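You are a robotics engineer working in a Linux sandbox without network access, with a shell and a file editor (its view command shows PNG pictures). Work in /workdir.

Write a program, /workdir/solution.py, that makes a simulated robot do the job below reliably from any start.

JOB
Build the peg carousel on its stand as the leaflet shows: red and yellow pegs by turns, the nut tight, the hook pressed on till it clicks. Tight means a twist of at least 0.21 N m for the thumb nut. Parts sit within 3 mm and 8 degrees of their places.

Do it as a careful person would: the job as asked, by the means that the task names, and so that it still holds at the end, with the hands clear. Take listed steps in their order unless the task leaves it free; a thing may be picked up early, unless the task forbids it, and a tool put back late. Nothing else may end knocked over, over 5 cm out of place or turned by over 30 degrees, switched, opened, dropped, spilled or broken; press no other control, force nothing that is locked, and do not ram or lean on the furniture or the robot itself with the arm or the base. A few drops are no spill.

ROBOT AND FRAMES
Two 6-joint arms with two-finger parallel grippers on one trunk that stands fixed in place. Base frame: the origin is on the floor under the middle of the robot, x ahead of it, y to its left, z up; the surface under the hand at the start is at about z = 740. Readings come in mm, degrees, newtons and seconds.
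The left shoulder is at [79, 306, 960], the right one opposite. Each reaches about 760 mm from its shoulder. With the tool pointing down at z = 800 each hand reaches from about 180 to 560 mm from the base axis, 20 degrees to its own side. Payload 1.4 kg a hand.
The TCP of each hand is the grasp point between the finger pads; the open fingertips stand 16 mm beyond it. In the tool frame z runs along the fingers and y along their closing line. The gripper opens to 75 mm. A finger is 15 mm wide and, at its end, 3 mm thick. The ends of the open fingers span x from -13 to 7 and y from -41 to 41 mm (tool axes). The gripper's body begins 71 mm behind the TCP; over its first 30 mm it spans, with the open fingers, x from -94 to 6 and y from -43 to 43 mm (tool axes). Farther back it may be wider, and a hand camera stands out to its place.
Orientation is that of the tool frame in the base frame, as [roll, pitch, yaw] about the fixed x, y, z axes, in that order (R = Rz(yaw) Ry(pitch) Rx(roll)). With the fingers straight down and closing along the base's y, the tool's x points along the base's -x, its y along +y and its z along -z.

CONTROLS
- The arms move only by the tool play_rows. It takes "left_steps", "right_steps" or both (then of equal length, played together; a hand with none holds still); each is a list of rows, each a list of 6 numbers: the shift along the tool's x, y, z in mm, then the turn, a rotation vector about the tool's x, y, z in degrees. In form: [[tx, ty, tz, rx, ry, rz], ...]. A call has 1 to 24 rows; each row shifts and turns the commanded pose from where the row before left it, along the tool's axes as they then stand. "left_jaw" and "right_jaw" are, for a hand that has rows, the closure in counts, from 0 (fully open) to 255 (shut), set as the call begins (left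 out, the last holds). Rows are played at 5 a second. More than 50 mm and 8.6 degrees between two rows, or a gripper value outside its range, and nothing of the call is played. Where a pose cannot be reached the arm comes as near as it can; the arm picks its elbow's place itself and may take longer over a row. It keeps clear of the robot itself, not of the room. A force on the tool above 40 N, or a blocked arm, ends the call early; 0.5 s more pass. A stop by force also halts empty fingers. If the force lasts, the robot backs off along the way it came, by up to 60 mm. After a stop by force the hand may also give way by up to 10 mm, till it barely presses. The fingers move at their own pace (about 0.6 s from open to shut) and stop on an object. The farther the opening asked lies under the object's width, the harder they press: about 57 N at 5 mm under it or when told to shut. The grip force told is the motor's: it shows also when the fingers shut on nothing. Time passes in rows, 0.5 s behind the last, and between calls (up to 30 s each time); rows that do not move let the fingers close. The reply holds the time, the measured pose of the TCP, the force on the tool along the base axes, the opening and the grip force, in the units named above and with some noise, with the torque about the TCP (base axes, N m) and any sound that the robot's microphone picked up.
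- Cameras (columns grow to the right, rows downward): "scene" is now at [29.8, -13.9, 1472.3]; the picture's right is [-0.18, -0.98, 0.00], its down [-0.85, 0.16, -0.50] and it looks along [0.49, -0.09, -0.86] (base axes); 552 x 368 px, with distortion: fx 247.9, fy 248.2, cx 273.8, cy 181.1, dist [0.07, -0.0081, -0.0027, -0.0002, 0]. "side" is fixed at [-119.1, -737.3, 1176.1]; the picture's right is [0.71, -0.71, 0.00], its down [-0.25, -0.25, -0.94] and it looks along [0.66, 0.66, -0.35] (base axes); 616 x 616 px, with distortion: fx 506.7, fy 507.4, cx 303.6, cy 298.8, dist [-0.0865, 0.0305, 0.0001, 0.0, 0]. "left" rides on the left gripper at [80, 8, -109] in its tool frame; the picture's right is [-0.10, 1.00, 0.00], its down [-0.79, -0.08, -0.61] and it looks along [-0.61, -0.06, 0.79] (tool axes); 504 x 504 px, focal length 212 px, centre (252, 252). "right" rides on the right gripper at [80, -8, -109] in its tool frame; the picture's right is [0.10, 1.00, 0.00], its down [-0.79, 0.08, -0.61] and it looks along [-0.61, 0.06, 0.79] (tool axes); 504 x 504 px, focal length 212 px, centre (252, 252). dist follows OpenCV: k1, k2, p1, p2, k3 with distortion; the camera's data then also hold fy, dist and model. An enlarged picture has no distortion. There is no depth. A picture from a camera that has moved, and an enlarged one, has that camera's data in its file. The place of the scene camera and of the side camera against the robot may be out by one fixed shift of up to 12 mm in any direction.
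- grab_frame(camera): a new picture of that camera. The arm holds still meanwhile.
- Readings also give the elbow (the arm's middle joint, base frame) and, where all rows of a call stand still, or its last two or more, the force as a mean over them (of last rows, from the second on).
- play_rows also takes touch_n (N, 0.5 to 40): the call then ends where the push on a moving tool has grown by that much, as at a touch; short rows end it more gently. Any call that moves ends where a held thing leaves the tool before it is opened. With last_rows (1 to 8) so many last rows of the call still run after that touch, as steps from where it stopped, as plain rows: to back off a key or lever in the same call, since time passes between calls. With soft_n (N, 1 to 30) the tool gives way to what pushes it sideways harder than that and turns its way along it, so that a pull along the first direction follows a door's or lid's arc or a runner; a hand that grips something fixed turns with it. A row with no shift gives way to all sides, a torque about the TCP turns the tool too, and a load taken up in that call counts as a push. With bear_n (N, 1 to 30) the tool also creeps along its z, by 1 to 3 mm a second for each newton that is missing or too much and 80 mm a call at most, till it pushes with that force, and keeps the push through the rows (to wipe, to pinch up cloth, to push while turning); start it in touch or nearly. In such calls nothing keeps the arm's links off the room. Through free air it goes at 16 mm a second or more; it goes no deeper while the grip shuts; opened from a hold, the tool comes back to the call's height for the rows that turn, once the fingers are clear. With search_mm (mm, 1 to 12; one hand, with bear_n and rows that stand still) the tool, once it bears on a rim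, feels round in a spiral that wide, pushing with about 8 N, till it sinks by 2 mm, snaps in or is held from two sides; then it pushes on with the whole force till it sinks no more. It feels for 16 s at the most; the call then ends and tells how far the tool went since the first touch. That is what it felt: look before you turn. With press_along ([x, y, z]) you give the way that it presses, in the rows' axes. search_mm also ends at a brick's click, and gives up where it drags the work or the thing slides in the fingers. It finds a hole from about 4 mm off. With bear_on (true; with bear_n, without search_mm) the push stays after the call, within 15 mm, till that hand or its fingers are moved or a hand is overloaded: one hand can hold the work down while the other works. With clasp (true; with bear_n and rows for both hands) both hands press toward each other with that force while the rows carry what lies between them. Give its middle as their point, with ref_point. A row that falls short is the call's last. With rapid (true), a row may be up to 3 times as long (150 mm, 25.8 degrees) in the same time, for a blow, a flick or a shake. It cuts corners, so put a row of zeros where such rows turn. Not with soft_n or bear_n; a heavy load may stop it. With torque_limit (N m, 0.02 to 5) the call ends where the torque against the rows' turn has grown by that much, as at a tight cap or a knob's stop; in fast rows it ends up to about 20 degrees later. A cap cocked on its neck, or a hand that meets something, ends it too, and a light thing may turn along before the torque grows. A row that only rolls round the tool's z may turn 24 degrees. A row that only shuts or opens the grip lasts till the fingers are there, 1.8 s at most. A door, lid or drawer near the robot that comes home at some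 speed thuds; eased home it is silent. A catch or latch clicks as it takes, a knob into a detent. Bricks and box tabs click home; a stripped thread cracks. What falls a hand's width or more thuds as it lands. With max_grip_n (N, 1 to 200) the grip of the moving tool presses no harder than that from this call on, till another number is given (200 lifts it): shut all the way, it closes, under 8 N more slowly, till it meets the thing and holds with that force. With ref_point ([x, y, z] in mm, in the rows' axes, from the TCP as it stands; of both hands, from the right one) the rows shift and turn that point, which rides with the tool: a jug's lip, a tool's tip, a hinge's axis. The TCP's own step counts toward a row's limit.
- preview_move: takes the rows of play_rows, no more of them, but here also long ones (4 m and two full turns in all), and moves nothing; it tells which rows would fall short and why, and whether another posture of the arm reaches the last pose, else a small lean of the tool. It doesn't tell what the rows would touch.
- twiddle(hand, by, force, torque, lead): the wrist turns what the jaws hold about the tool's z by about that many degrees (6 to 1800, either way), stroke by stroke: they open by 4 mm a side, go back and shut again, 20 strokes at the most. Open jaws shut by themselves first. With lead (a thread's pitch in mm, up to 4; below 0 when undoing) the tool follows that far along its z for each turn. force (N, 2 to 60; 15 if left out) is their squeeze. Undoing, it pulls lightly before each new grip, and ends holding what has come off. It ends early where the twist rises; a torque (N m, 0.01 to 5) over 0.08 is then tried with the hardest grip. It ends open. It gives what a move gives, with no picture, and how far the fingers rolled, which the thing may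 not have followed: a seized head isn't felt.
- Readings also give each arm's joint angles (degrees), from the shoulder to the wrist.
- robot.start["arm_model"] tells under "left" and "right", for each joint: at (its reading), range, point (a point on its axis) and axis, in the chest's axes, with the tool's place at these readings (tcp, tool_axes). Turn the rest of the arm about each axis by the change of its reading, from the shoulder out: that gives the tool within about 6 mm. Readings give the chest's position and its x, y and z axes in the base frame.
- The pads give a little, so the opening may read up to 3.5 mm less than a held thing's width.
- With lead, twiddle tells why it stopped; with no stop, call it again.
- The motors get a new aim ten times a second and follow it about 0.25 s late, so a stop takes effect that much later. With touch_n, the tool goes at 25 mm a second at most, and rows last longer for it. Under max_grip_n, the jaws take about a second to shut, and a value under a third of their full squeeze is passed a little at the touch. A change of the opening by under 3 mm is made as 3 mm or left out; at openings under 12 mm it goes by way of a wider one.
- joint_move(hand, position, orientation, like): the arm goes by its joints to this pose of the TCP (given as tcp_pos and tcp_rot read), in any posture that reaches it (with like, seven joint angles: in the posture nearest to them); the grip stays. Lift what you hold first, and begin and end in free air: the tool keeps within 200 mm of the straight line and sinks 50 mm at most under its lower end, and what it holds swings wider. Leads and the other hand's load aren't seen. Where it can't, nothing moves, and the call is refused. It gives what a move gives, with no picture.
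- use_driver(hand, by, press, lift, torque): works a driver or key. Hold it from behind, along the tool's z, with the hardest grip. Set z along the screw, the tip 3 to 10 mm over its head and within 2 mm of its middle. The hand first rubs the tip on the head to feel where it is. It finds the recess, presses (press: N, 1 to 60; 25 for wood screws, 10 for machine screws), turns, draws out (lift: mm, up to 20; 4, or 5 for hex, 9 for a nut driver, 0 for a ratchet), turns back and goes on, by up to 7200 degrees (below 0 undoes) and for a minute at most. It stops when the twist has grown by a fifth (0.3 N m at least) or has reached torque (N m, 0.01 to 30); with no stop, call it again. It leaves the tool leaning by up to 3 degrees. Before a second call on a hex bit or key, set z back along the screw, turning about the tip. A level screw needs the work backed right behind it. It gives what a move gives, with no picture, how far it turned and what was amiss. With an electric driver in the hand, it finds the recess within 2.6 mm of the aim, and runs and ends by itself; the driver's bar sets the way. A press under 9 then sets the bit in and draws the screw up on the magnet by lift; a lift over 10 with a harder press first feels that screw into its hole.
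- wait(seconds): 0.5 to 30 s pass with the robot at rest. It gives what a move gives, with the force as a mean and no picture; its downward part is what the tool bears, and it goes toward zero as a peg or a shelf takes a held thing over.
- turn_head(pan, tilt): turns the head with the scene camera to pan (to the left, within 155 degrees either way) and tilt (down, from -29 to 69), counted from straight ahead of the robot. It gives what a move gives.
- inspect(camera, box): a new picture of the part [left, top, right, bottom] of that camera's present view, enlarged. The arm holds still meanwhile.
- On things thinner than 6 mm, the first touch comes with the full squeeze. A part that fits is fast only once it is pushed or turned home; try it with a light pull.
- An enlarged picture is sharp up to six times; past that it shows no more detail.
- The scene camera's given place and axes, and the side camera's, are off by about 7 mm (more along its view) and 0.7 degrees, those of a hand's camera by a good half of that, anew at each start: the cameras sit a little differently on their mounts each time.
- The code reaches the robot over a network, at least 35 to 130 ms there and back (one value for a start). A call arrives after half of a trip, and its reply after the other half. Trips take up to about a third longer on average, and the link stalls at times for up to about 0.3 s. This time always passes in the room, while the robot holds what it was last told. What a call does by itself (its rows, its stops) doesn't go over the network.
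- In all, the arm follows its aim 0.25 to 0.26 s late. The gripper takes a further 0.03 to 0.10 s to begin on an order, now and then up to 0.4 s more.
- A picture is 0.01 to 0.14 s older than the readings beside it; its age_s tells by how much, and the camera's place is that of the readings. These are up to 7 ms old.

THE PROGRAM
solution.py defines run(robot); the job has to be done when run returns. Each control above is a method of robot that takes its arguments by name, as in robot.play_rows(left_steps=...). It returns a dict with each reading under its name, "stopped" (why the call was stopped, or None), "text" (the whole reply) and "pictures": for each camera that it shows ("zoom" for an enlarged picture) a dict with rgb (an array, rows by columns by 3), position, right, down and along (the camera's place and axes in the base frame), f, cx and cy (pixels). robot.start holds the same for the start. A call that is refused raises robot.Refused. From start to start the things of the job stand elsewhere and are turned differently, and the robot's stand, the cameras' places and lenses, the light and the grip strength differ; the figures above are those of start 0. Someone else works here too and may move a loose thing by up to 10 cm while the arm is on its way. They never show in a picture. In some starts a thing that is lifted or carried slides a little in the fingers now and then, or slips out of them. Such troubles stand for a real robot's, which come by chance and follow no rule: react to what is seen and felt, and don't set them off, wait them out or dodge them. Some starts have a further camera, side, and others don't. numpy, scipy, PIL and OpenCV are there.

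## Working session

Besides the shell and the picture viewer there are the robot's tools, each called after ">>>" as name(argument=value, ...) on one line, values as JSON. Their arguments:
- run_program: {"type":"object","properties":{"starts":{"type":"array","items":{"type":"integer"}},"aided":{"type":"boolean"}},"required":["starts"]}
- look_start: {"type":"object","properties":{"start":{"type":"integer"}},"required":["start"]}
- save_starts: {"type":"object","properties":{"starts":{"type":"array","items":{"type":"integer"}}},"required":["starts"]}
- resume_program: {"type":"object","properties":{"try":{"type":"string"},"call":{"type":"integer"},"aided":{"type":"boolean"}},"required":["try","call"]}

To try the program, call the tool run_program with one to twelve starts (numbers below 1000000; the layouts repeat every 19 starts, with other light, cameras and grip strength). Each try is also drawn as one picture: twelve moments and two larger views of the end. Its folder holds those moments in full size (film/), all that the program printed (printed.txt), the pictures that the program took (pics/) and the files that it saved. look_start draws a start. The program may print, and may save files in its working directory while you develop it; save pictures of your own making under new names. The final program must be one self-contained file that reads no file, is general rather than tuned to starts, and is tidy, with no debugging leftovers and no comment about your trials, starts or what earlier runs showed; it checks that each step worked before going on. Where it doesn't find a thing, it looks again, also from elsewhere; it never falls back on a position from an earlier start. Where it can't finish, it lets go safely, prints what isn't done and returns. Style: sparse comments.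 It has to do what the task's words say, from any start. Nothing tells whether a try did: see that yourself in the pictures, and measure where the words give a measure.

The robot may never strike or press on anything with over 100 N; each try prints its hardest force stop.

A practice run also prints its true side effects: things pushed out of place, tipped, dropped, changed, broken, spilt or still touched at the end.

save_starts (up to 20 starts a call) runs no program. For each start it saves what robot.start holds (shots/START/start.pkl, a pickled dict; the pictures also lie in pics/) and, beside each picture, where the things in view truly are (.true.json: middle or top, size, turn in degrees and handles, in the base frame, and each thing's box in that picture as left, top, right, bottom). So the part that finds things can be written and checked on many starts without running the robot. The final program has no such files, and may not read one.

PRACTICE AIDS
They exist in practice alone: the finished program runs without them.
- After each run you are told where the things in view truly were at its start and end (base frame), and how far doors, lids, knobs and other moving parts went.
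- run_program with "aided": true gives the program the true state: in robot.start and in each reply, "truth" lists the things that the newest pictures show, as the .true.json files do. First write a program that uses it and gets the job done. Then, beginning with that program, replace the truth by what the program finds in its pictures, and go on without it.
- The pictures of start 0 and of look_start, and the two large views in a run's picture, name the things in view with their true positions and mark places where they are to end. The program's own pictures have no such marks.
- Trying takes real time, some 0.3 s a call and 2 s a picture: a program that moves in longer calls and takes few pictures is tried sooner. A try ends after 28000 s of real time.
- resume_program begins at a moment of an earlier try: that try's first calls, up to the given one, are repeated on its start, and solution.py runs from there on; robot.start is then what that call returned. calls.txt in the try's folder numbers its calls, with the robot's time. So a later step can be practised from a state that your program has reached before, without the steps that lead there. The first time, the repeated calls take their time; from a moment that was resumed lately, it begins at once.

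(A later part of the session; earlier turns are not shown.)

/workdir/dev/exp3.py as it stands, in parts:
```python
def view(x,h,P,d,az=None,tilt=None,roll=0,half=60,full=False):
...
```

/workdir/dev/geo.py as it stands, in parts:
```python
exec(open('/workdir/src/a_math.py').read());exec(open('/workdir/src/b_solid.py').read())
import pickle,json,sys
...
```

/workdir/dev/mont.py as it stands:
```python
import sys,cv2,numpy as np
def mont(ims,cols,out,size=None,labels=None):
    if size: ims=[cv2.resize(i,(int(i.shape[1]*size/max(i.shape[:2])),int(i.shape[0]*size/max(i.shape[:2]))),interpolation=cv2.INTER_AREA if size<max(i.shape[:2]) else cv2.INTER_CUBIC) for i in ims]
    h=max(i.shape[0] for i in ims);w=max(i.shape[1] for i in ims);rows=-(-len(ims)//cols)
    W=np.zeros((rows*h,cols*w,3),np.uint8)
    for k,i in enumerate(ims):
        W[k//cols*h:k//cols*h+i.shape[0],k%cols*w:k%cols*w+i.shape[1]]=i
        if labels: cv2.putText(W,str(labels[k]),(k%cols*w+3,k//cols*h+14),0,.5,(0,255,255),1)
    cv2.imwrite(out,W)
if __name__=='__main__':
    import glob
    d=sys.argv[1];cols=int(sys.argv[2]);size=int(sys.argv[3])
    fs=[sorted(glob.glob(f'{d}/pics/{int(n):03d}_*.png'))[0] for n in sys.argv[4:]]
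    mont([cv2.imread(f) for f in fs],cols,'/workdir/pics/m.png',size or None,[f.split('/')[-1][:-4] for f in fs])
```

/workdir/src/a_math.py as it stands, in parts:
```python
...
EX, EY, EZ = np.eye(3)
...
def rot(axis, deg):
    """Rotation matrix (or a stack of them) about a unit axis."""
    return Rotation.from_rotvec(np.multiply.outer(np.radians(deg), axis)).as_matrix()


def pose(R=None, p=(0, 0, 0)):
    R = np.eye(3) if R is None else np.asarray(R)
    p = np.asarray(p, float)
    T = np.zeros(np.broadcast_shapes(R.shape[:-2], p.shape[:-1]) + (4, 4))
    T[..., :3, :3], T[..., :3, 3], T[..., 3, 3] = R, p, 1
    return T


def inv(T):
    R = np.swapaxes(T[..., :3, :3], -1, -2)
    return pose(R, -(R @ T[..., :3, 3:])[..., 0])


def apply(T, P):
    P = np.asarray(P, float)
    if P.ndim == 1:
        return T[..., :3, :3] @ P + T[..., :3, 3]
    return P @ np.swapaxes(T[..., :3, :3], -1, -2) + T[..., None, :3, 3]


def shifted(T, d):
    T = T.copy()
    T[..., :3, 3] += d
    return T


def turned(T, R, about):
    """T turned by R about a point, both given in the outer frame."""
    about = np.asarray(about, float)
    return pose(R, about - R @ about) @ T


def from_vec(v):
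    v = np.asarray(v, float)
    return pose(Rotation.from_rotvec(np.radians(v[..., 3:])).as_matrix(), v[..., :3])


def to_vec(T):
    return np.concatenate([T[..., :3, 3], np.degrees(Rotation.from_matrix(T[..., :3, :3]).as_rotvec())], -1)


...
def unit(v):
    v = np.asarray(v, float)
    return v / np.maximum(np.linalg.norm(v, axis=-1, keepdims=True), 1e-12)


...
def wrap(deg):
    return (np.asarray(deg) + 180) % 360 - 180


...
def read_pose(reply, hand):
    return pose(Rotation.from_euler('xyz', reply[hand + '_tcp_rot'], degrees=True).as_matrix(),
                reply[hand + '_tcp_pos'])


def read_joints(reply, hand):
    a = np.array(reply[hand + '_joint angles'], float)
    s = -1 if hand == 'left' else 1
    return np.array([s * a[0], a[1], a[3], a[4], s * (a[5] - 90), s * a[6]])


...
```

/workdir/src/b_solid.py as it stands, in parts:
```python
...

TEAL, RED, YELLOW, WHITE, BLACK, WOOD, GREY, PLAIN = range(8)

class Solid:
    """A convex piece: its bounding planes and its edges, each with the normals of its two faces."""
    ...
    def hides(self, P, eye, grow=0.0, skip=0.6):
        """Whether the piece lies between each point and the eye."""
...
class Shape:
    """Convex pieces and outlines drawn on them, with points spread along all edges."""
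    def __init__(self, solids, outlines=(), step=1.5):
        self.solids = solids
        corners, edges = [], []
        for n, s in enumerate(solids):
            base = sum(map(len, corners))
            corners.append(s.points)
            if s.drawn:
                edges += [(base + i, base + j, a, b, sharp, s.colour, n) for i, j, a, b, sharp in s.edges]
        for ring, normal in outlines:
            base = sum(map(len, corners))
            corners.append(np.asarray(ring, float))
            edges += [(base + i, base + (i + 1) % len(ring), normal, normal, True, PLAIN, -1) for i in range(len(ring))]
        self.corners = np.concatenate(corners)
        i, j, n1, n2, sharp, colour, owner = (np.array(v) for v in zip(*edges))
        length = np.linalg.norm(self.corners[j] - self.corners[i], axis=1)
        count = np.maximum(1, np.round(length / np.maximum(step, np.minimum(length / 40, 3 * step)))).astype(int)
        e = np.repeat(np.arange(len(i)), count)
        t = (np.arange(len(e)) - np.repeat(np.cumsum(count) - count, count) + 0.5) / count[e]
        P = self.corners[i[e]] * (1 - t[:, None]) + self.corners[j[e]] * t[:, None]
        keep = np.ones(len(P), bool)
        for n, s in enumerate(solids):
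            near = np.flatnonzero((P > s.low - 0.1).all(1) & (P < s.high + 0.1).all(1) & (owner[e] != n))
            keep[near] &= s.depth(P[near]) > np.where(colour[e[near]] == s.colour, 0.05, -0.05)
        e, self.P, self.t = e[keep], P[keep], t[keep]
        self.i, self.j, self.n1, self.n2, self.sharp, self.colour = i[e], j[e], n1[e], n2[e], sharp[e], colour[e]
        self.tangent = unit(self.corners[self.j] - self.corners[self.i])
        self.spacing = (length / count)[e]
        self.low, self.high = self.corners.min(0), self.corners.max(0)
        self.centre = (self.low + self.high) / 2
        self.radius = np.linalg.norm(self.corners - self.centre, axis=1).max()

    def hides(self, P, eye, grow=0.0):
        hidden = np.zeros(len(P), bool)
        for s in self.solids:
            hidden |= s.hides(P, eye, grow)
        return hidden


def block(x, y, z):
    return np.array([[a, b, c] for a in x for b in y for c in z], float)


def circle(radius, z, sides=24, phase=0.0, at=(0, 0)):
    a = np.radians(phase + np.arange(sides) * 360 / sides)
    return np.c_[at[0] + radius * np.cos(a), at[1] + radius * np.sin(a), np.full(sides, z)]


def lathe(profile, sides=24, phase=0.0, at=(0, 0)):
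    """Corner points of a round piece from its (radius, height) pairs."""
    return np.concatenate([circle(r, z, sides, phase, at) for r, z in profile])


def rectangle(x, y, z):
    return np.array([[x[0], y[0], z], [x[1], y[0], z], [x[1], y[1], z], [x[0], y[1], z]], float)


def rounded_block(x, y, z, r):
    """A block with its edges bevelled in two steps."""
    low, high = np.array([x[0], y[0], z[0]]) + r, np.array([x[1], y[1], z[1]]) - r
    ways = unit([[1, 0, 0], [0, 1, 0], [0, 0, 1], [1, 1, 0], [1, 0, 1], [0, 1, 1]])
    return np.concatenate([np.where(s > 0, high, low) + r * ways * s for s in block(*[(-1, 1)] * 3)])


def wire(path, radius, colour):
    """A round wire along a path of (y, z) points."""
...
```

```bash
cd /workdir; python3 - <<'E'
s=open('src/b_solid.py').read()
s=s.replace("""        for ring, normal in outlines:
            base = sum(map(len, corners))
            corners.append(np.asarray(ring, float))
            edges += [(base + i, base + (i + 1) % len(ring), normal, normal, True, PLAIN, -1) for i in range(len(ring))]
""","""        for ring, colour in outlines:
            base = sum(map(len, corners))
            corners.append(ring)
            normal = unit(np.cross(ring[1] - ring[0], ring[2] - ring[1]))
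            edges += [(base + i, base + (i + 1) % len(ring), normal, normal, True, colour, -1) for i in range(len(ring))]
""").replace("""        self.spacing = (length / count)[e]
""","""        self.spacing, self.flat = (length / count)[e], owner[e] < 0
        self.outward = np.where(self.flat[:, None], np.cross(self.tangent, self.n1), unit(self.n1 + self.n2))
""").replace("TEAL, RED, YELLOW, WHITE, BLACK, WOOD, GREY, PLAIN = range(8)","TEAL, RED, YELLOW, WHITE, BLACK, WOOD, MAT, DARK, PLAIN = range(9)")
open('src/b_solid_new.py','w').write(s)
E
cp src/b_solid.py dev/b_solid_old.py; sed -i 's#/workdir/src/b_solid.py#/workdir/dev/b_solid_old.py#' dev/geo.py; mv src/b_solid_new.py src/b_solid.py
cat > src/c_model.py <<'E'


# ---------------------------------------------------------------- the kit (mm)
# Kit frame: on the mat's top under the stud, x toward the leaflet, z up.

TABLE_Z, MAT_X, MAT_Y = -9.0, (-185.9, 141.8), (-387.5, 387.5)
HUB_TOP, STUD_TOP, SOCKET_RADIUS = 61.5, 111.5, 29.0
RACK_X, RACK_Y, RACK_TOP = (-55.0, -125.0), (-355.0, -185.0), 55.7
SPOKES = [30 + 60 * k for k in range(6)]
HEX = 1 / np.cos(np.pi / 6)


def make_stand():
    wood = [lathe([(49.5 * HEX, 36), (49.5 * HEX, 45.5)], 6), lathe([(25, 0), (25, 36)]),
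            lathe([(3.55, 0), (3.55, 7.1)], 12, at=(20, -200))]
    for a in SPOKES:
        wood += [lathe([(7, 0), (7, 61)], 20, at=(rot(EZ, a) @ EX * 92)[:2]),
                 block((44.4, 49.5), (-17, 17), (45.5, 53.5)) @ rot(EZ, a).T]
    wood += [block((-154.5, 115), (y - 4, y + 4), (0, 12.9)) for y in (240.1, 295.1)]
    for x in RACK_X:
        wood += [block((x + s * 6.7, x + s * 11), RACK_Y, (47.3, RACK_TOP)) for s in (-1, 1)]
        wood += [block((x - 10.6, x + 10.6), (y, y + s * 8), (0, 47.3)) for y, s in zip(RACK_Y, (1, -1))]
    return Shape([Solid(p, WOOD) for p in wood], [(rectangle(MAT_X, MAT_Y, 0), MAT)], step=2)


def make_hub():
    sockets = [(rectangle((20.8, 37.2), (-4.2, 4.2), HUB_TOP) @ rot(EZ, a).T, PLAIN) for a in SPOKES]
    stud = lathe([(4.9, HUB_TOP), (4.9, STUD_TOP - 1.3), (3.9, STUD_TOP)])
    return Shape([Solid(lathe([(43 * HEX, 45.5), (43 * HEX, HUB_TOP)], 6), TEAL), Solid(stud, WHITE, crease=60)],
                 sockets, step=1)


def make_arm():
    """x runs from the tab's middle to the eye, z = 0 is the bar's underside."""
    tab = np.r_[block((-7.7, 7.7), (-3.9, 3.9), (-9.6, 0)), rectangle((-6.9, 6.9), (-3.1, 3.1), -10.4)]
    return Shape([Solid(rounded_block((-10, 82.6), (-6, 6), (0, 11.6), 0.8), WHITE, crease=50),
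                  Solid(tab, WHITE, crease=50), Solid(block((104.8, 109), (-6, 6), (0, 8)), WHITE),
                  *(Solid(block((80, 109), (s * 6, s * 10.8), (0, 8)), WHITE) for s in (-1, 1))], step=1)


def make_peg(colour):
    """z = 0 is the head's underside; the legs are wide along x."""
    legs = np.concatenate([rectangle((-a, a), (-b, b), z) for a, b, z in
                           ((8.5, 5, 0), (8.5, 5, -20), (7.5, 5, -40.5), (3.6, 3.6, -50.2))])
    return Shape([Solid(rounded_block((-8.5, 8.5), (-10.5, 10.5), (0, 14), 1.7), colour, crease=50),
                  Solid(legs, colour)], step=1)


def make_cover():
    return Shape([Solid(lathe([(46, 0), (46, 3.2)], 48), TEAL), Solid(lathe([(15, 3.2), (15, 15.3)], 32), TEAL)],
                 [(circle(5.4, 15.3), PLAIN)], step=1)


def make_nut():
    return Shape([Solid(lathe([(14.5, 0), (14.5, 10.7)], 48), BLACK)], [(circle(6.14, 10.7), PLAIN)], step=0.7)


def make_hook():
    a = np.radians(np.linspace(-50, 200, 11))
    path = np.r_[[[0, 22.5], [0, 29.3]], np.c_[19.8 * np.cos(a), 55.1 + 19.8 * np.sin(a)]]
    return Shape([Solid(lathe([(10, 0), (10, 17.5), (5, 22.5)]), TEAL)] + wire(path, 3.65, TEAL), step=1)


STAND, HUB = make_stand(), make_hub()
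SHAPES = {'arm': make_arm(), 'red': make_peg(RED), 'yellow': make_peg(YELLOW), 'cover': make_cover(),
          'nut': make_nut(), 'hook': make_hook()}


# ---------------------------------------------------------------- the gripper (tool frame)

def make_finger(side):
    """One finger with its pad at y = 0."""
    rows = [(16, 6, -6, 0, 3), (-10, 6.5, -29, 0, 9.5), (-28, 7, -46, 1, 16), (-41, 7, -68, 2, 22)]
    pieces = [np.concatenate([rectangle((a, b), (side * c, side * d), z) for z, a, b, c, d in pair])
              for pair in zip(rows, rows[1:])]
    pieces.append(np.r_[rectangle((7, -68), (side * 2, side * 22), -41), block((7, -94), (side * 2, side * 25), (-49, -62))])
    return Shape([Solid(p, DARK) for p in pieces])


FINGERS = {side: make_finger(side) for side in (-1, 1)}
PALM = Shape([Solid(block((-90, 7), (-43, 43), (-86, -59)), DARK),
              Solid(lathe([(29, -200), (29, -86)], 12, at=(-44, 0)), DARK)])


def gripper_bodies(T, width):
    return [(PALM, T)] + [(FINGERS[s], T @ pose(None, [0, s * width / 2, 0])) for s in (-1, 1)]


def nominal_mount(hand):
    """The hand camera's pose in the tool frame."""
    s = 1 if hand == 'left' else -1
    along = unit([-80, -8 * s, 103.6])
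    right = unit(np.cross(EZ, along)) * -1
    return pose(np.c_[right, np.cross(along, right), along], [80, 8 * s, -109])
E
cat > src/d_vision.py <<'E'


# ---------------------------------------------------------------- pictures and edge fitting

def ramp(x, zero, one):
    return np.clip((x - zero) / (one - zero), 0, 1)


def camera_pose(picture):
    u, _, vt = np.linalg.svd(np.c_[picture['right'], picture['down'], picture['along']])
    return pose(u @ vt, picture['position'])


class View:
    """A picture without distortion, with its camera's pose T in the kit frame."""

    def __init__(self, picture, T, gains=(1, 1, 1), blind=()):
        self.rgb, self.f, self.T, self.blind = picture['rgb'], picture['f'], T, list(blind)
        self.c = np.array([picture['cx'], picture['cy']]) - 0.5
        self.h, self.w = self.rgb.shape[:2]
        self.image = cv2.GaussianBlur(self.rgb.astype(np.float32), (0, 0), 0.7)
        self.balance(gains)

    def balance(self, gains):
        self.gains, self.maps = np.asarray(gains, np.float32), {}

    def project(self, C):
        return self.f * C[..., :2] / np.maximum(C[..., 2:], 1.0) + self.c

    def pixel(self, P):
        return self.project(apply(inv(self.T), P))

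    def inside(self, uv, margin=3):
        return (uv > margin).all(-1) & (uv[..., 0] < self.w - 1 - margin) & (uv[..., 1] < self.h - 1 - margin)

    def ray(self, uv):
        d = (np.asarray(uv, float) - self.c) / self.f
        return np.concatenate([d, np.ones(d.shape[:-1] + (1,))], -1) @ self.T[:3, :3].T

    def on_plane(self, uv, z):
        d = self.ray(uv)
        return self.T[:3, 3] + d * ((z - self.T[2, 3]) / np.minimum(d[..., 2:], -1e-3))

    def mat_colours(self):
        """The colours at a grid of places on the mat that no hand hides."""
        P = np.array([[x, y, 0] for x in np.linspace(*MAT_X, 42)[2:-2] for y in np.linspace(*MAT_Y, 90)[2:-2]])
        C = apply(inv(self.T), P)
        C = C[(C[:, 2] > 30) & self.inside(self.project(C))]
        C = C[~self.blocked(C)]
        u, v = np.round(self.project(C)).astype(int).T
        return self.image[v, u]

    def blocked(self, C, grow=1.5):
        """Which points (camera frame) the things that ride with the camera hide."""
        hidden = np.zeros(len(C), bool)
        for shape, M in self.blind:
            Mi = inv(M)
            hidden |= shape.hides(apply(Mi, C), Mi[:3, 3], grow)
        return hidden

    def share(self, colour):
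        """How much each pixel looks like a material, from 0 to 1."""
        if 'hsv' not in self.maps:
            clipped = ramp(self.image.min(2, keepdims=True), 215, 250)
            hsv = cv2.cvtColor(self.image * (self.gains + (1 - self.gains) * clipped), cv2.COLOR_RGB2HSV)
            mat = self.mat_colours()
            level = np.median(mat.mean(1)) if len(mat) > 12 else 115.0
            self.maps['hsv'] = hsv[..., 0], hsv[..., 1], hsv[..., 2], level
        if colour not in self.maps:
            h, s, v, level = self.maps['hsv']
            neutral = ramp(s, 0.24, 0.14)
            self.maps[colour] = {
                TEAL: lambda: ramp(np.abs(h - 182), 38, 26) * ramp(s, 0.2, 0.42),
                RED: lambda: ramp(np.abs(wrap(h)), 17, 11) * ramp(s, 0.3, 0.5),
                YELLOW: lambda: ramp(h, 42, 46) * ramp(h, 78, 68) * ramp(s + ramp(v, 225, 255) * 0.2, 0.38, 0.52),
                WOOD: lambda: ramp(h, 14, 22) * ramp(h, 52, 44) * ramp(s + ramp(v, 225, 255) * 0.1, 0.2, 0.3),
                WHITE: lambda: ramp(s - ramp(v, 1.6 * level, 2 * level) * 0.03, 0.135, 0.085)
                * ramp(v, min(1.15 * level, 200), min(1.45 * level, 230)),
                BLACK: lambda: ramp(s, 0.45, 0.3) * ramp(v, 0.92 * level, 0.68 * level),
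                DARK: lambda: ramp(s, 0.45, 0.3) * ramp(v, 1.1 * level, 0.8 * level),
                MAT: lambda: neutral * ramp(v, 1.5 * level, 1.25 * level),
                PLAIN: lambda: np.ones_like(v),
            }[colour]().astype(np.float32)
        return self.maps[colour]


def sample(image, uv):
    uv = uv.astype(np.float32)
    return cv2.remap(image, uv[..., 0], uv[..., 1], cv2.INTER_LINEAR, borderMode=cv2.BORDER_REPLICATE)


def visible_edges(view, shape, T, others=(), most=500):
    """Indices of the shape's edge points that the view should show, and which of them are on its outline."""
    M = inv(view.T) @ T
    eye = inv(M)[:3, 3]
    ray = unit(eye - shape.P)
    a, b = (ray * shape.n1).sum(1), (ray * shape.n2).sum(1)
    rim = (a * b < 0) | (shape.flat & (shape.colour == MAT))
    C = apply(M, shape.P)
    k = np.flatnonzero(((a * b < 0) | (shape.sharp & (a > 0.08) & (b > 0.08))) & (C[:, 2] > 25)
                       & view.inside(view.project(C)))
    seen = np.minimum(shape.spacing[k] * view.f / C[k, 2] * np.linalg.norm(np.cross(ray[k], shape.tangent[k]), axis=1), 6)
    k = k[np.diff(np.floor(np.cumsum(seen) / max(2.0, seen.sum() / (1.4 * most))), prepend=0) > 0]
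    k = k[~shape.hides(shape.P[k], eye, -0.05)]
    k = k[~view.blocked(C[k])]
    for other, To in others:
        N = inv(To) @ T
        P, e = apply(N, shape.P[k]), apply(N, eye)
        if len(k) and near_segment(other.centre, P.mean(0), e) < other.radius + np.ptp(P, axis=0).max():
            k = k[~other.hides(P, e, 0.0 if other in (STAND, HUB) else 0.3)]
    return k, rim[k]


def near_segment(p, a, b):
    t = np.clip((p - a) @ (b - a) / max((b - a) @ (b - a), 1e-9), 0, 1)
    return np.linalg.norm(a + t * (b - a) - p)


class Matches:
    """For edge points of a shape, the likeliest picture edges across them."""

    def __init__(self, view, shape, T, seen, reach):
        k, self.rim = seen
        self.view, self.P, self.reach = view, shape.P[k], reach
        self.empty = len(k) < 4
        if self.empty:
            return
        M = inv(view.T) @ T
        self.uv = view.project(apply(M, self.P))
        t = unit(view.project(apply(M, self.P + 0.1 * shape.tangent[k])) - self.uv)
        n = np.c_[-t[:, 1], t[:, 0]]
        out = view.project(apply(M, self.P + 0.1 * shape.outward[k])) - self.uv
        self.n = n * np.where((out * n).sum(1) < 0, -1, 1)[:, None]
        step = max(0.5, reach / 16)
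        pad = int(np.ceil(2.5 / step))
        s = np.arange(-round(reach / step) - pad, round(reach / step) + pad + 1) * step
        line = self.uv[:, None] + self.n[:, None] * s[:, None]
        profile = sum(sample(view.image, line + o * t[:, None]) for o in (-1.5, 0, 1.5)) / 3
        w = max(1, round(1 / step))
        slope = np.linalg.norm(np.roll(profile, -w, 1) - np.roll(profile, w, 1), axis=2) / 2
        like = np.ones_like(slope)
        for colour in np.unique(shape.colour[k]):
            rows = shape.colour[k] == colour
            like[rows] = sample(view.share(colour), line[rows])
        inner, outer = np.roll(like, pad, 1), np.roll(like, -pad, 1)
        fits = np.where(self.rim[:, None], (0.12 + 0.88 * inner) * (1 - 0.55 * outer), 0.7 * (0.1 + 0.9 * inner * outer))
        before, after = np.roll(slope, 1, 1), np.roll(slope, -1, 1)
        strength = fits * ramp(slope, 2.5, 12) * (0.6 + 0.4 * ramp(slope, 12, 45)) * ((slope >= before) & (slope > after))
        strength[:, :pad] = strength[:, -pad:] = 0
        place = s + step * np.clip(0.5 * (before - after) / np.minimum(before - 2 * slope + after, -1e-6), -1, 1)
        best = np.argsort(-strength * np.exp(-0.5 * (s / reach) ** 2), axis=1)[:, :3]
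        self.offsets, self.strengths = np.take_along_axis(place, best, 1), np.take_along_axis(strength, best, 1)

    def residuals(self, M, scale):
        """Points in the camera frame, their pixel gradients, residuals and weights for the camera-from-shape pose M."""
        C = apply(M, self.P)
        d = self.offsets - ((self.view.project(C) - self.uv) * self.n).sum(1)[:, None]
        w = self.strengths / (1 + (d / scale) ** 2) ** 2
        best = w.argmax(1)[:, None]
        g = self.view.f * self.n / C[:, 2:]
        g = np.c_[g, -(g * C[:, :2]).sum(1) / C[:, 2]]
        return C, g, np.take_along_axis(d, best, 1)[:, 0], np.take_along_axis(w, best, 1)[:, 0]

    def support(self, M, scale=1.5):
        """The share of outline points that have a fitting edge close by."""
        if self.empty or not self.rim.any():
            return 0.0
        return float(np.minimum(self.residuals(M, scale)[3][self.rim] / 0.4, 1).mean())


def spread(shift, turn):
    """Information matrix of independent errors in place (mm) and turn (degrees)."""
    return np.diag(1 / np.r_[np.broadcast_to(shift, 3), np.broadcast_to(turn, 3)].astype(float) ** 2)


def nudged(T, x, pivot):
    return shifted(turned(T, from_vec(x)[:3, :3], pivot), x[:3])


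def offset_from(T, T0, point):
    """Shift of a point of T and turn, against T0, in the outer frame's axes."""
    return np.r_[apply(T, point) - apply(T0, point), to_vec(T @ inv(T0))[3:]]


def solve_pose(groups, T, point, priors, scales, edge_error):
    """Gauss-Newton on a pose T. groups(T) yields matches, their camera-from-shape pose, the camera's pose and a sign."""
    H = np.eye(6) * 1e-6
    for scale in scales:
        pivot = apply(T, point)
        H, b = np.eye(6) * 1e-6, np.zeros(6)
        for T0, info in priors:
            H, b = H + info, b - info @ offset_from(T, T0, point)
        for m, M, camera, sign in groups(T):
            if m.empty:
                continue
            C, g, d, w = m.residuals(M, scale)
            g = sign * g @ camera[:3, :3].T
            J = np.c_[g, np.radians(np.cross(apply(camera, C) - pivot, g))]
            w = w / (edge_error * max(scale, 0.8)) ** 2
            H, b = H + J.T @ (J * w[:, None]), b + J.T @ (w * d)
        T = nudged(T, np.linalg.solve(H, b), pivot)
    return T, H


def scales_for(reach):
    return np.maximum(np.array([0.8, 0.6, 0.4, 0.3, 0.25]) * reach, 0.7)


def fit_body(views, shape, T, priors, reaches, others=()):
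    """Fit a shape's pose to views. Returns the pose, its information matrix and the edge support."""
    for reach in reaches:
        found = [Matches(v, shape, T, visible_edges(v, shape, T, others, 300), reach) for v in views]
        T, H = solve_pose(lambda X: [(m, inv(m.view.T) @ X, m.view.T, 1) for m in found],
                          T, shape.centre, priors, scales_for(reach), 3.0)
    found = [m for m in found if not m.empty]
    support = np.average([m.support(inv(m.view.T) @ T) for m in found], weights=[len(m.P) for m in found]) if found else 0.0
    return T, H, support


def fit_camera(view, bodies, others, point, priors, reaches):
    """Fit a view's camera pose to bodies of known pose. Returns its information matrix and the edge support."""
    for reach in reaches:
        found = [(Matches(view, s, T, visible_edges(view, s, T, [b for b in bodies if b[0] is not s] + list(others),
                                                    700 if s is STAND else 250), reach), T) for s, T in bodies]
        view.T, H = solve_pose(lambda X: [(m, inv(X) @ T, X, -1) for m, T in found],
                               view.T, point, priors, scales_for(reach), 3.0)
    found = [(m, T) for m, T in found if not m.empty]
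    if not found:
        return H, 0.0, 0
    counts = [m.rim.sum() + 1e-6 for m, _ in found]
    return H, np.average([m.support(inv(view.T) @ T) for m, T in found], weights=counts), int(sum(counts))


def silhouette(view, shape, T, origin=(0, 0), size=None, scale=1.0):
    """The shape's mask in a window of the view."""
    mask = np.zeros(size or (view.h, view.w), np.uint8)
    M = inv(view.T) @ T
    for s in shape.solids:
        C = apply(M, s.points)
        if C[:, 2].min() > 5:
            uv = (view.project(C) + 0.5 - origin) * scale - 0.5
            cv2.fillConvexPoly(mask, cv2.convexHull(np.round(np.clip(uv, -4000, 4000) * 8).astype(np.int32)), 1, shift=3)
    return mask
E
cat > dev/lib.py <<'E'
import glob,pickle,sys,json,os
for _f in sorted(glob.glob('/workdir/src/[a-y]_*.py')): exec(compile(open(_f).read(),_f,'exec'))
sys.path.insert(0,'/workdir/dev')
from mont import mont
np.set_printoptions(precision=2,suppress=True,linewidth=170)
I4=np.eye(4)
def draw(v,items,up=1,col=(255,0,255),others=()):
    im=cv2.resize(v.rgb[...,::-1].copy(),None,fx=up,fy=up,interpolation=cv2.INTER_CUBIC)
    for sh,T in items:
        k,_=visible_edges(v,sh,T,others,900)
        for p in v.pixel(apply(T,sh.P[k])): cv2.circle(im,tuple(np.int32(np.round(((p+.5)*up-.5)*16))),10,col,-1,cv2.LINE_AA,4)
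    return im
def pics(run):
    L=pickle.load(open(f'/workdir/runs/{run}/log.pkl','rb'));out=[];last=L[0][2]
    for n,(name,k,r) in enumerate(L):
        if 'left_tcp_pos' in r: last=r
        if name in('inspect','grab_frame'): out.append((n,name,k['camera'],list(r['pictures'].values())[0],last))
    return out,L[0][2]
E
cat > dev/e1.py <<'E'
exec(open('/workdir/dev/lib.py').read())
print(nominal_mount('left'),nominal_mount('right'),sep='\n')
run=sys.argv[1];P,st=pics(run);K=pose(None,[*st['hub'][:2],749]);out=[];ims=[];lab=[];gains={}
for n,name,h,p,last in P:
    Tr=inv(K)@read_pose(last,h);Tc=inv(K)@camera_pose(p);m=inv(Tr)@Tc;q=read_joints(last,h)
    v=View(p,Tc,gains.get(h,(1,1,1)),gripper_bodies(inv(m),75))
    if h not in gains:
        c=np.median(v.mat_colours(),0);gains[h]=c.mean()/c;v.balance(gains[h]);print(h,c,gains[h])
    axis=rot(EZ,q[0])@EY;res=[]
    for a in (-4,0,4,-8,8,-13,13,-18,-23,-28,18):
        v.T=turned(Tc,rot(axis,a),Tr[:3,3])
        H,s,c=fit_camera(v,[(STAND,I4),(HUB,I4)],[],inv(m)[:3,3],[(v.T,spread(8,6))],[24,16,10,6,3,2]);res.append((s,v.T,c,H))
        if s>.6: break
    s,v.T,c,H=max(res,key=lambda a:a[0]);out.append(dict(h=h,q=q,Tr=K@Tr,Tc=K@v.T,m=m,s=s,c=c,H=H,F=last[h+'_contact_force']))
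    ims.append(draw(v,[(STAND,I4),(HUB,I4)]));lab.append('%d %.2f'%(len(lab),s))
    Tt=v.T@inv(m);e=offset_from(Tt,Tr,np.zeros(3));R=rot(EZ,-q[0])
    print(len(out)-1,h[0],q,'%.2f'%s,c,len(res),R@e[:3],R@e[3:])
pickle.dump(out,open(f'/workdir/dev/loc_{run}.pkl','wb'))
mont(ims[::3][:18],6,'/workdir/pics/m.png',330,lab[::3])
E
time python3 dev/e1.py 006_start0
```

```text
[[  -0.1    -0.79   -0.61   80.  ]
 [   1.     -0.08   -0.06    8.  ]
 [  -0.     -0.61    0.79 -109.  ]
 [   0.      0.      0.      1.  ]]
[[   0.1    -0.79   -0.61   80.  ]
 [   1.      0.08    0.06   -8.  ]
 [  -0.     -0.61    0.79 -109.  ]
 [   0.      0.      0.      1.  ]]
left [147.43 144.06 127.71] [0.95 0.97 1.09]
0 l [-26.5   0.9 122.4  37.1   0.1   0.7] 0.69 531 1 [ 4.02 -6.7   1.51] [-2.29 -4.97  2.27]
1 l [-26.5   7.9 114.4  37.8   0.1   0.6] 0.70 566 1 [ 4.1  -7.08  2.13] [-2.22 -4.89  2.31]
2 l [-26.5  16.2 104.   39.2   0.1   0.4] 0.71 613 1 [ 3.82 -7.97  2.62] [-2.24 -4.87  2.37]
3 l [-26.6  24.6  92.3  42.5  -0.    0.4] 0.69 659 1 [ 3.44 -7.52  2.67] [-2.31 -4.87  2.38]
4 l [-26.6  33.6  78.4  47.3  -0.    0.3] 0.71 672 1 [ 6.75 -6.79  2.37] [-2.41 -4.55  2.24]
5 l [-26.6  44.   60.7  54.5  -0.    0.3] 0.77 682 1 [ 6.19 -7.02  2.38] [-2.48 -4.4   2.2 ]
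6 l [-26.6  50.9  48.2  59.7  -0.    0.3] 0.79 698 1 [ 6.18 -6.69  2.13] [-2.49 -4.38  2.16]
7 l [-26.6  54.1  42.6  62.5  -0.    0.3] 0.77 696 1 [ 4.82 -6.76  1.24] [-2.48 -4.35  2.2 ]
8 l [-26.6  58.9  33.3  66.9  -0.    0.3] 0.80 678 1 [ 3.82 -7.09  0.88] [-2.46 -4.3   2.15]
9 l [-26.6  68.2  18.6  74.7  -0.    0.3] 0.18 717 11 [-0.37  0.85  2.21] [  0.18 -20.36  -0.13]
10 l [-33.8  36.7  69.3  39.5  15.1 -47.3] 0.36 709 11 [ 1.17 -2.95 -3.06] [-2.23 20.7   3.54]
11 l [-47.7  46.2  54.6  71.  -36.3   5.2] 0.69 581 1 [ 1.83 -9.6  -4.46] [-2.2  -6.49  2.2 ]
12 l [-28.1  29.8  87.2  32.5 -17.4 -98.9] 0.83 458 1 [0.86 0.44 9.04] [-2.   -5.72  1.82]
13 l [-20.8  28.3  85.3  69.2   1.2  31.6] 0.66 264 1 [ 0.1  -7.27 -7.35] [-2.   -4.62  2.89]
14 l [-43.6  36.7  61.5  68.7  11.4  53. ] 0.76 680 1 [  4.85 -16.5    1.44] [-1.63 -3.48  2.39]
15 l [  1.1  44.8  51.8  71.1  41.3 -12. ] 0.76 697 1 [ 3.19  0.89 -0.53] [-1.85 -2.37  2.01]
16 l [-31.8  19.2  88.3  59.1   4.3  92.1] 0.76 556 1 [  0.36 -10.32   3.6 ] [-2.3  -3.11  3.11]
17 l [-16.2  23.4  91.5  34.3   7.1 -48. ] 0.83 605 1 [ 4.82 -1.08  7.38] [-2.61 -4.4   1.86]
18 l [-14.7  25.7  93.2  24.4   5.4 -88.4] 0.82 392 1 [0.33 0.89 9.46] [-2.61 -4.65  1.73]
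19 l [-45.2  23.7  90.7  68.4 -36.4  62.2] 0.54 469 11 [ 1.56 -5.33 -2.03] [-3.08 -4.95  3.15]
20 l [-10.4  12.7  92.8  67.   15.  -57.7] 0.77 722 1 [ 1.56 -0.28 -0.8 ] [-1.43 -4.05  3.1 ]
21 l [-35.2   7.1 108.7  35.9 -10.2 111.7] 0.81 604 1 [-2.27 -9.61  4.23] [-2.17 -4.65  2.5 ]
22 l [-35.   32.2  64.9  79.6  -9.8  -1.8] 0.69 594 1 [  3.23 -10.99  -4.66] [-1.48 -5.36  2.55]
23 l [-29.6  44.5  60.1  69.   28.   -7.2] 0.62 506 1 [ 1.14 -6.05  1.19] [-3.07 -2.71  2.01]
24 l [ -35.5   40.1   63.9   74.3    0.2 -105. ] 0.83 630 1 [ 1.69 -1.54 -1.62] [-0.86 -5.11  2.98]
25 l [-11.7  34.8  74.   41.1  -0.8 -59.6] 0.82 241 1 [1.27 3.   8.25] [-2.49 -5.13  2.13]
26 l [-24.5  30.1  79.6  77.9 -13.9 -23.9] 0.79 600 1 [ 3.8  -4.12 -8.48] [-1.39 -5.48  3.37]
27 l [-10.6 -13.7 127.6  24.7  -2.2 -90.4] 0.72 341 1 [-7.44  1.5   6.58] [-2.15 -6.41  1.62]
28 l [-10.7  32.   76.5  53.9  20.7 -40.1] 0.82 703 1 [4.39 1.06 1.19] [-2.17 -3.67  2.66]
29 l [-46.6  33.6  66.4  57.6 -14.5 -82.4] 0.80 662 1 [ 4.39 -8.22  7.09] [-1.94 -5.84  2.23]
30 l [-49.2  40.4  57.3  74.6 -15.1  25.1] 0.70 487 1 [  5.53 -12.54  -2.26] [-2.45 -5.21  3.11]
31 l [ -8.1  15.9  88.4  61.7  16.3 -58.9] 0.82 745 1 [2.15 0.4  1.53] [-1.65 -3.97  2.89]
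right [116.28 114.58 103.86] [0.96 0.97 1.07]
32 r [  9.7  -0.3 122.4  37.4  -0.4  -0.3] 0.77 615 1 [-2.1  -1.92  0.41] [-0.01 -1.8   0.18]
33 r [  9.7   7.9 114.4  37.6  -0.4  -0.3] 0.71 641 1 [-1.28 -2.11  0.5 ] [ 0.06 -1.67 -0.04]
34 r [  9.7  16.2 104.   39.1  -0.4  -0.3] 0.76 686 1 [-0.87 -1.85  0.85] [ 0.05 -1.59 -0.1 ]
35 r [ 9.7 24.6 92.3 42.3 -0.4 -0.3] 0.78 687 1 [-0.72 -2.1   0.73] [ 0.04 -1.57 -0.12]
36 r [ 9.7 33.5 78.5 47.2 -0.4 -0.3] 0.81 715 1 [-0.57 -1.98  0.67] [ 0.04 -1.45 -0.12]
37 r [ 9.7 43.9 61.  54.3 -0.4 -0.3] 0.86 717 1 [-0.36 -2.35  0.5 ] [ 0.05 -1.42 -0.14]
38 r [ 9.7 50.7 48.9 59.5 -0.4 -0.3] 0.89 692 1 [-0.56 -1.92  0.36] [ 0.06 -1.43 -0.09]
39 r [ 9.7 54.  42.9 62.3 -0.4 -0.3] 0.90 681 1 [-0.3  -2.05  0.29] [ 0.06 -1.39 -0.1 ]
40 r [ 9.7 58.  35.2 65.9 -0.4 -0.3] 0.89 666 1 [-0.19 -1.99  0.45] [ 0.03 -1.38 -0.09]
41 r [ 9.7 65.5 19.9 73.2 -0.4 -0.2] 0.89 641 1 [ 0.04 -2.12  0.67] [ 0.04 -1.36 -0.1 ]
42 r [-0.4 43.3 53.4 80.1 -5.4 32.4] 0.81 792 1 [-1.69 -0.99 -1.7 ] [-0.01 -1.56 -0.02]
43 r [ 6.1 22.6 78.9 60.3 13.9 -7.9] 0.84 766 1 [-0.95 -2.21  0.68] [ 0.24 -1.55 -0.24]
44 r [-2.4 32.3 65.6 81.7 -0.6 85.8] 0.82 694 1 [-3.55  2.   -0.12] [ 0.17 -1.71  0.11]
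45 r [12.  42.8 53.1 82.1 -1.8 86.5] 0.81 634 1 [-3.08  3.16 -0.4 ] [-0.02 -1.57  0.08]
46 r [-10.2  11.  100.7  41.7 -14.   77.6] 0.77 563 1 [-4.55  0.1   1.5 ] [ 0.24 -1.35  0.07]
47 r [-12.    3.8 123.5  38.8 -25.9  67.3] 0.82 571 1 [-4.63 -0.54 -0.39] [ 0.34 -1.57  0.15]
48 r [ 13.6  23.   76.5  81.    0.5 -88.6] 0.81 565 1 [ 2.72  1.06 -0.89] [ 0.25 -2.04 -0.32]
49 r [-10.4  27.6  74.7  74.    0.3  20.7] 0.77 698 1 [-1.76 -2.46 -0.68] [ 0.25 -1.6   0.06]
50 r [  4.2  27.6  77.9  79.3   0.3 101.1] 0.78 661 1 [-2.28  2.16  0.03] [ 0.32 -1.91 -0.25]
51 r [ 1.7 48.4 49.4 73.4 18.5 11.6] 0.82 602 1 [-1.51 -0.17  0.18] [ 0.4  -1.53  0.1 ]
52 r [18.  17.2 88.8 66.2 20.2  3.8] 0.73 619 1 [-1.1  -0.68 -0.09] [ 0.11 -1.55 -0.27]
53 r [  2.7  12.1 106.7  45.1  -4.6  40.7] 0.73 638 1 [-2.82 -0.43 -0.36] [ 0.04 -1.49  0.14]
54 r [  1.6  42.1  55.6  63.2 -34.5  68.9] 0.80 733 1 [-5.1   1.75 -0.33] [-0.02 -1.61  0.21]
55 r [23.8 34.2 75.3 82.3 17.6 68. ] 0.78 637 1 [-0.91  2.95 -2.24] [ 0.07 -1.81 -0.26]
56 r [ 7.7 16.5 89.8 76.9  2.  82.7] 0.79 683 1 [-3.16  2.01 -0.78] [ 0.09 -1.58  0.01]
57 r [-0.5 29.4 78.6 70.  -8.3 85.5] 0.85 731 1 [-3.9   1.69  0.25] [ 0.12 -1.58  0.11]
58 r [ 11.   20.   84.5  76.9  -3.5 -32.2] 0.76 565 1 [ 2.02 -0.96 -2.15] [ 0.04 -1.88 -0.36]
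59 r [-12.4  27.6  80.1  66.2 -13.2 -29.8] 0.75 656 1 [ 1.45 -1.03  2.85] [-0.47 -0.66 -0.54]
60 r [-19.8  10.1  97.6  65.8   4.7  99.1] 0.77 496 1 [-4.    1.49  0.  ] [ 0.67 -1.69  0.12]
61 r [ 21.1  22.6  89.6  37.7  22.4 -99.7] 0.78 589 1 [0.42 2.33 3.45] [-0.04 -1.62  0.02]
62 r [  3.4  16.7  85.9  79.7   2.3 105.4] 0.78 648 1 [-3.41  3.42 -0.28] [ 0.2  -1.8   0.04]
63 r [ -0.3  13.7 114.9  21.3 -29.5  61. ] 0.81 583 1 [-4.74  0.86  0.29] [ 0.05 -1.39  0.13]
real	0m13.162s
user	0m12.552s
sys	0m0.213s
```

```bash
cd /workdir; ls; ls src dev runs; wc -l src/*.py dev/*.py
```

```text
dev
pics
runs
sheet.py
shots
solution.py
src
start0
dev:
b_solid_old.py
bp.py
e1.py
exp1.py
exp2.py
exp3.py
exp4.py
g1.pkl
g1.py
g2.py
g3.pkl
g3.py
g4.py
g5.py
geo.py
k0.py
lib.py
loc_006_start0.pkl
mont.py
t1.py
xp.py

runs:
002_start0
003_start0
004_start1
005_start0
005_start1
006_start0
006_start1
006_start4

src:
a_math.py
b_solid.py
c_model.py
d_vision.py
  154 src/a_math.py
  125 src/b_solid.py
   94 src/c_model.py
  243 src/d_vision.py
  123 dev/b_solid_old.py
   15 dev/bp.py
   19 dev/e1.py
   40 dev/exp1.py
   17 dev/exp2.py
   40 dev/exp3.py
   19 dev/exp4.py
   13 dev/g1.py
   13 dev/g2.py
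   26 dev/g3.py
   14 dev/g4.py
    8 dev/g5.py
  116 dev/geo.py
   25 dev/k0.py
   18 dev/lib.py
   14 dev/mont.py
    8 dev/t1.py
   31 dev/xp.py
 1175 total
```

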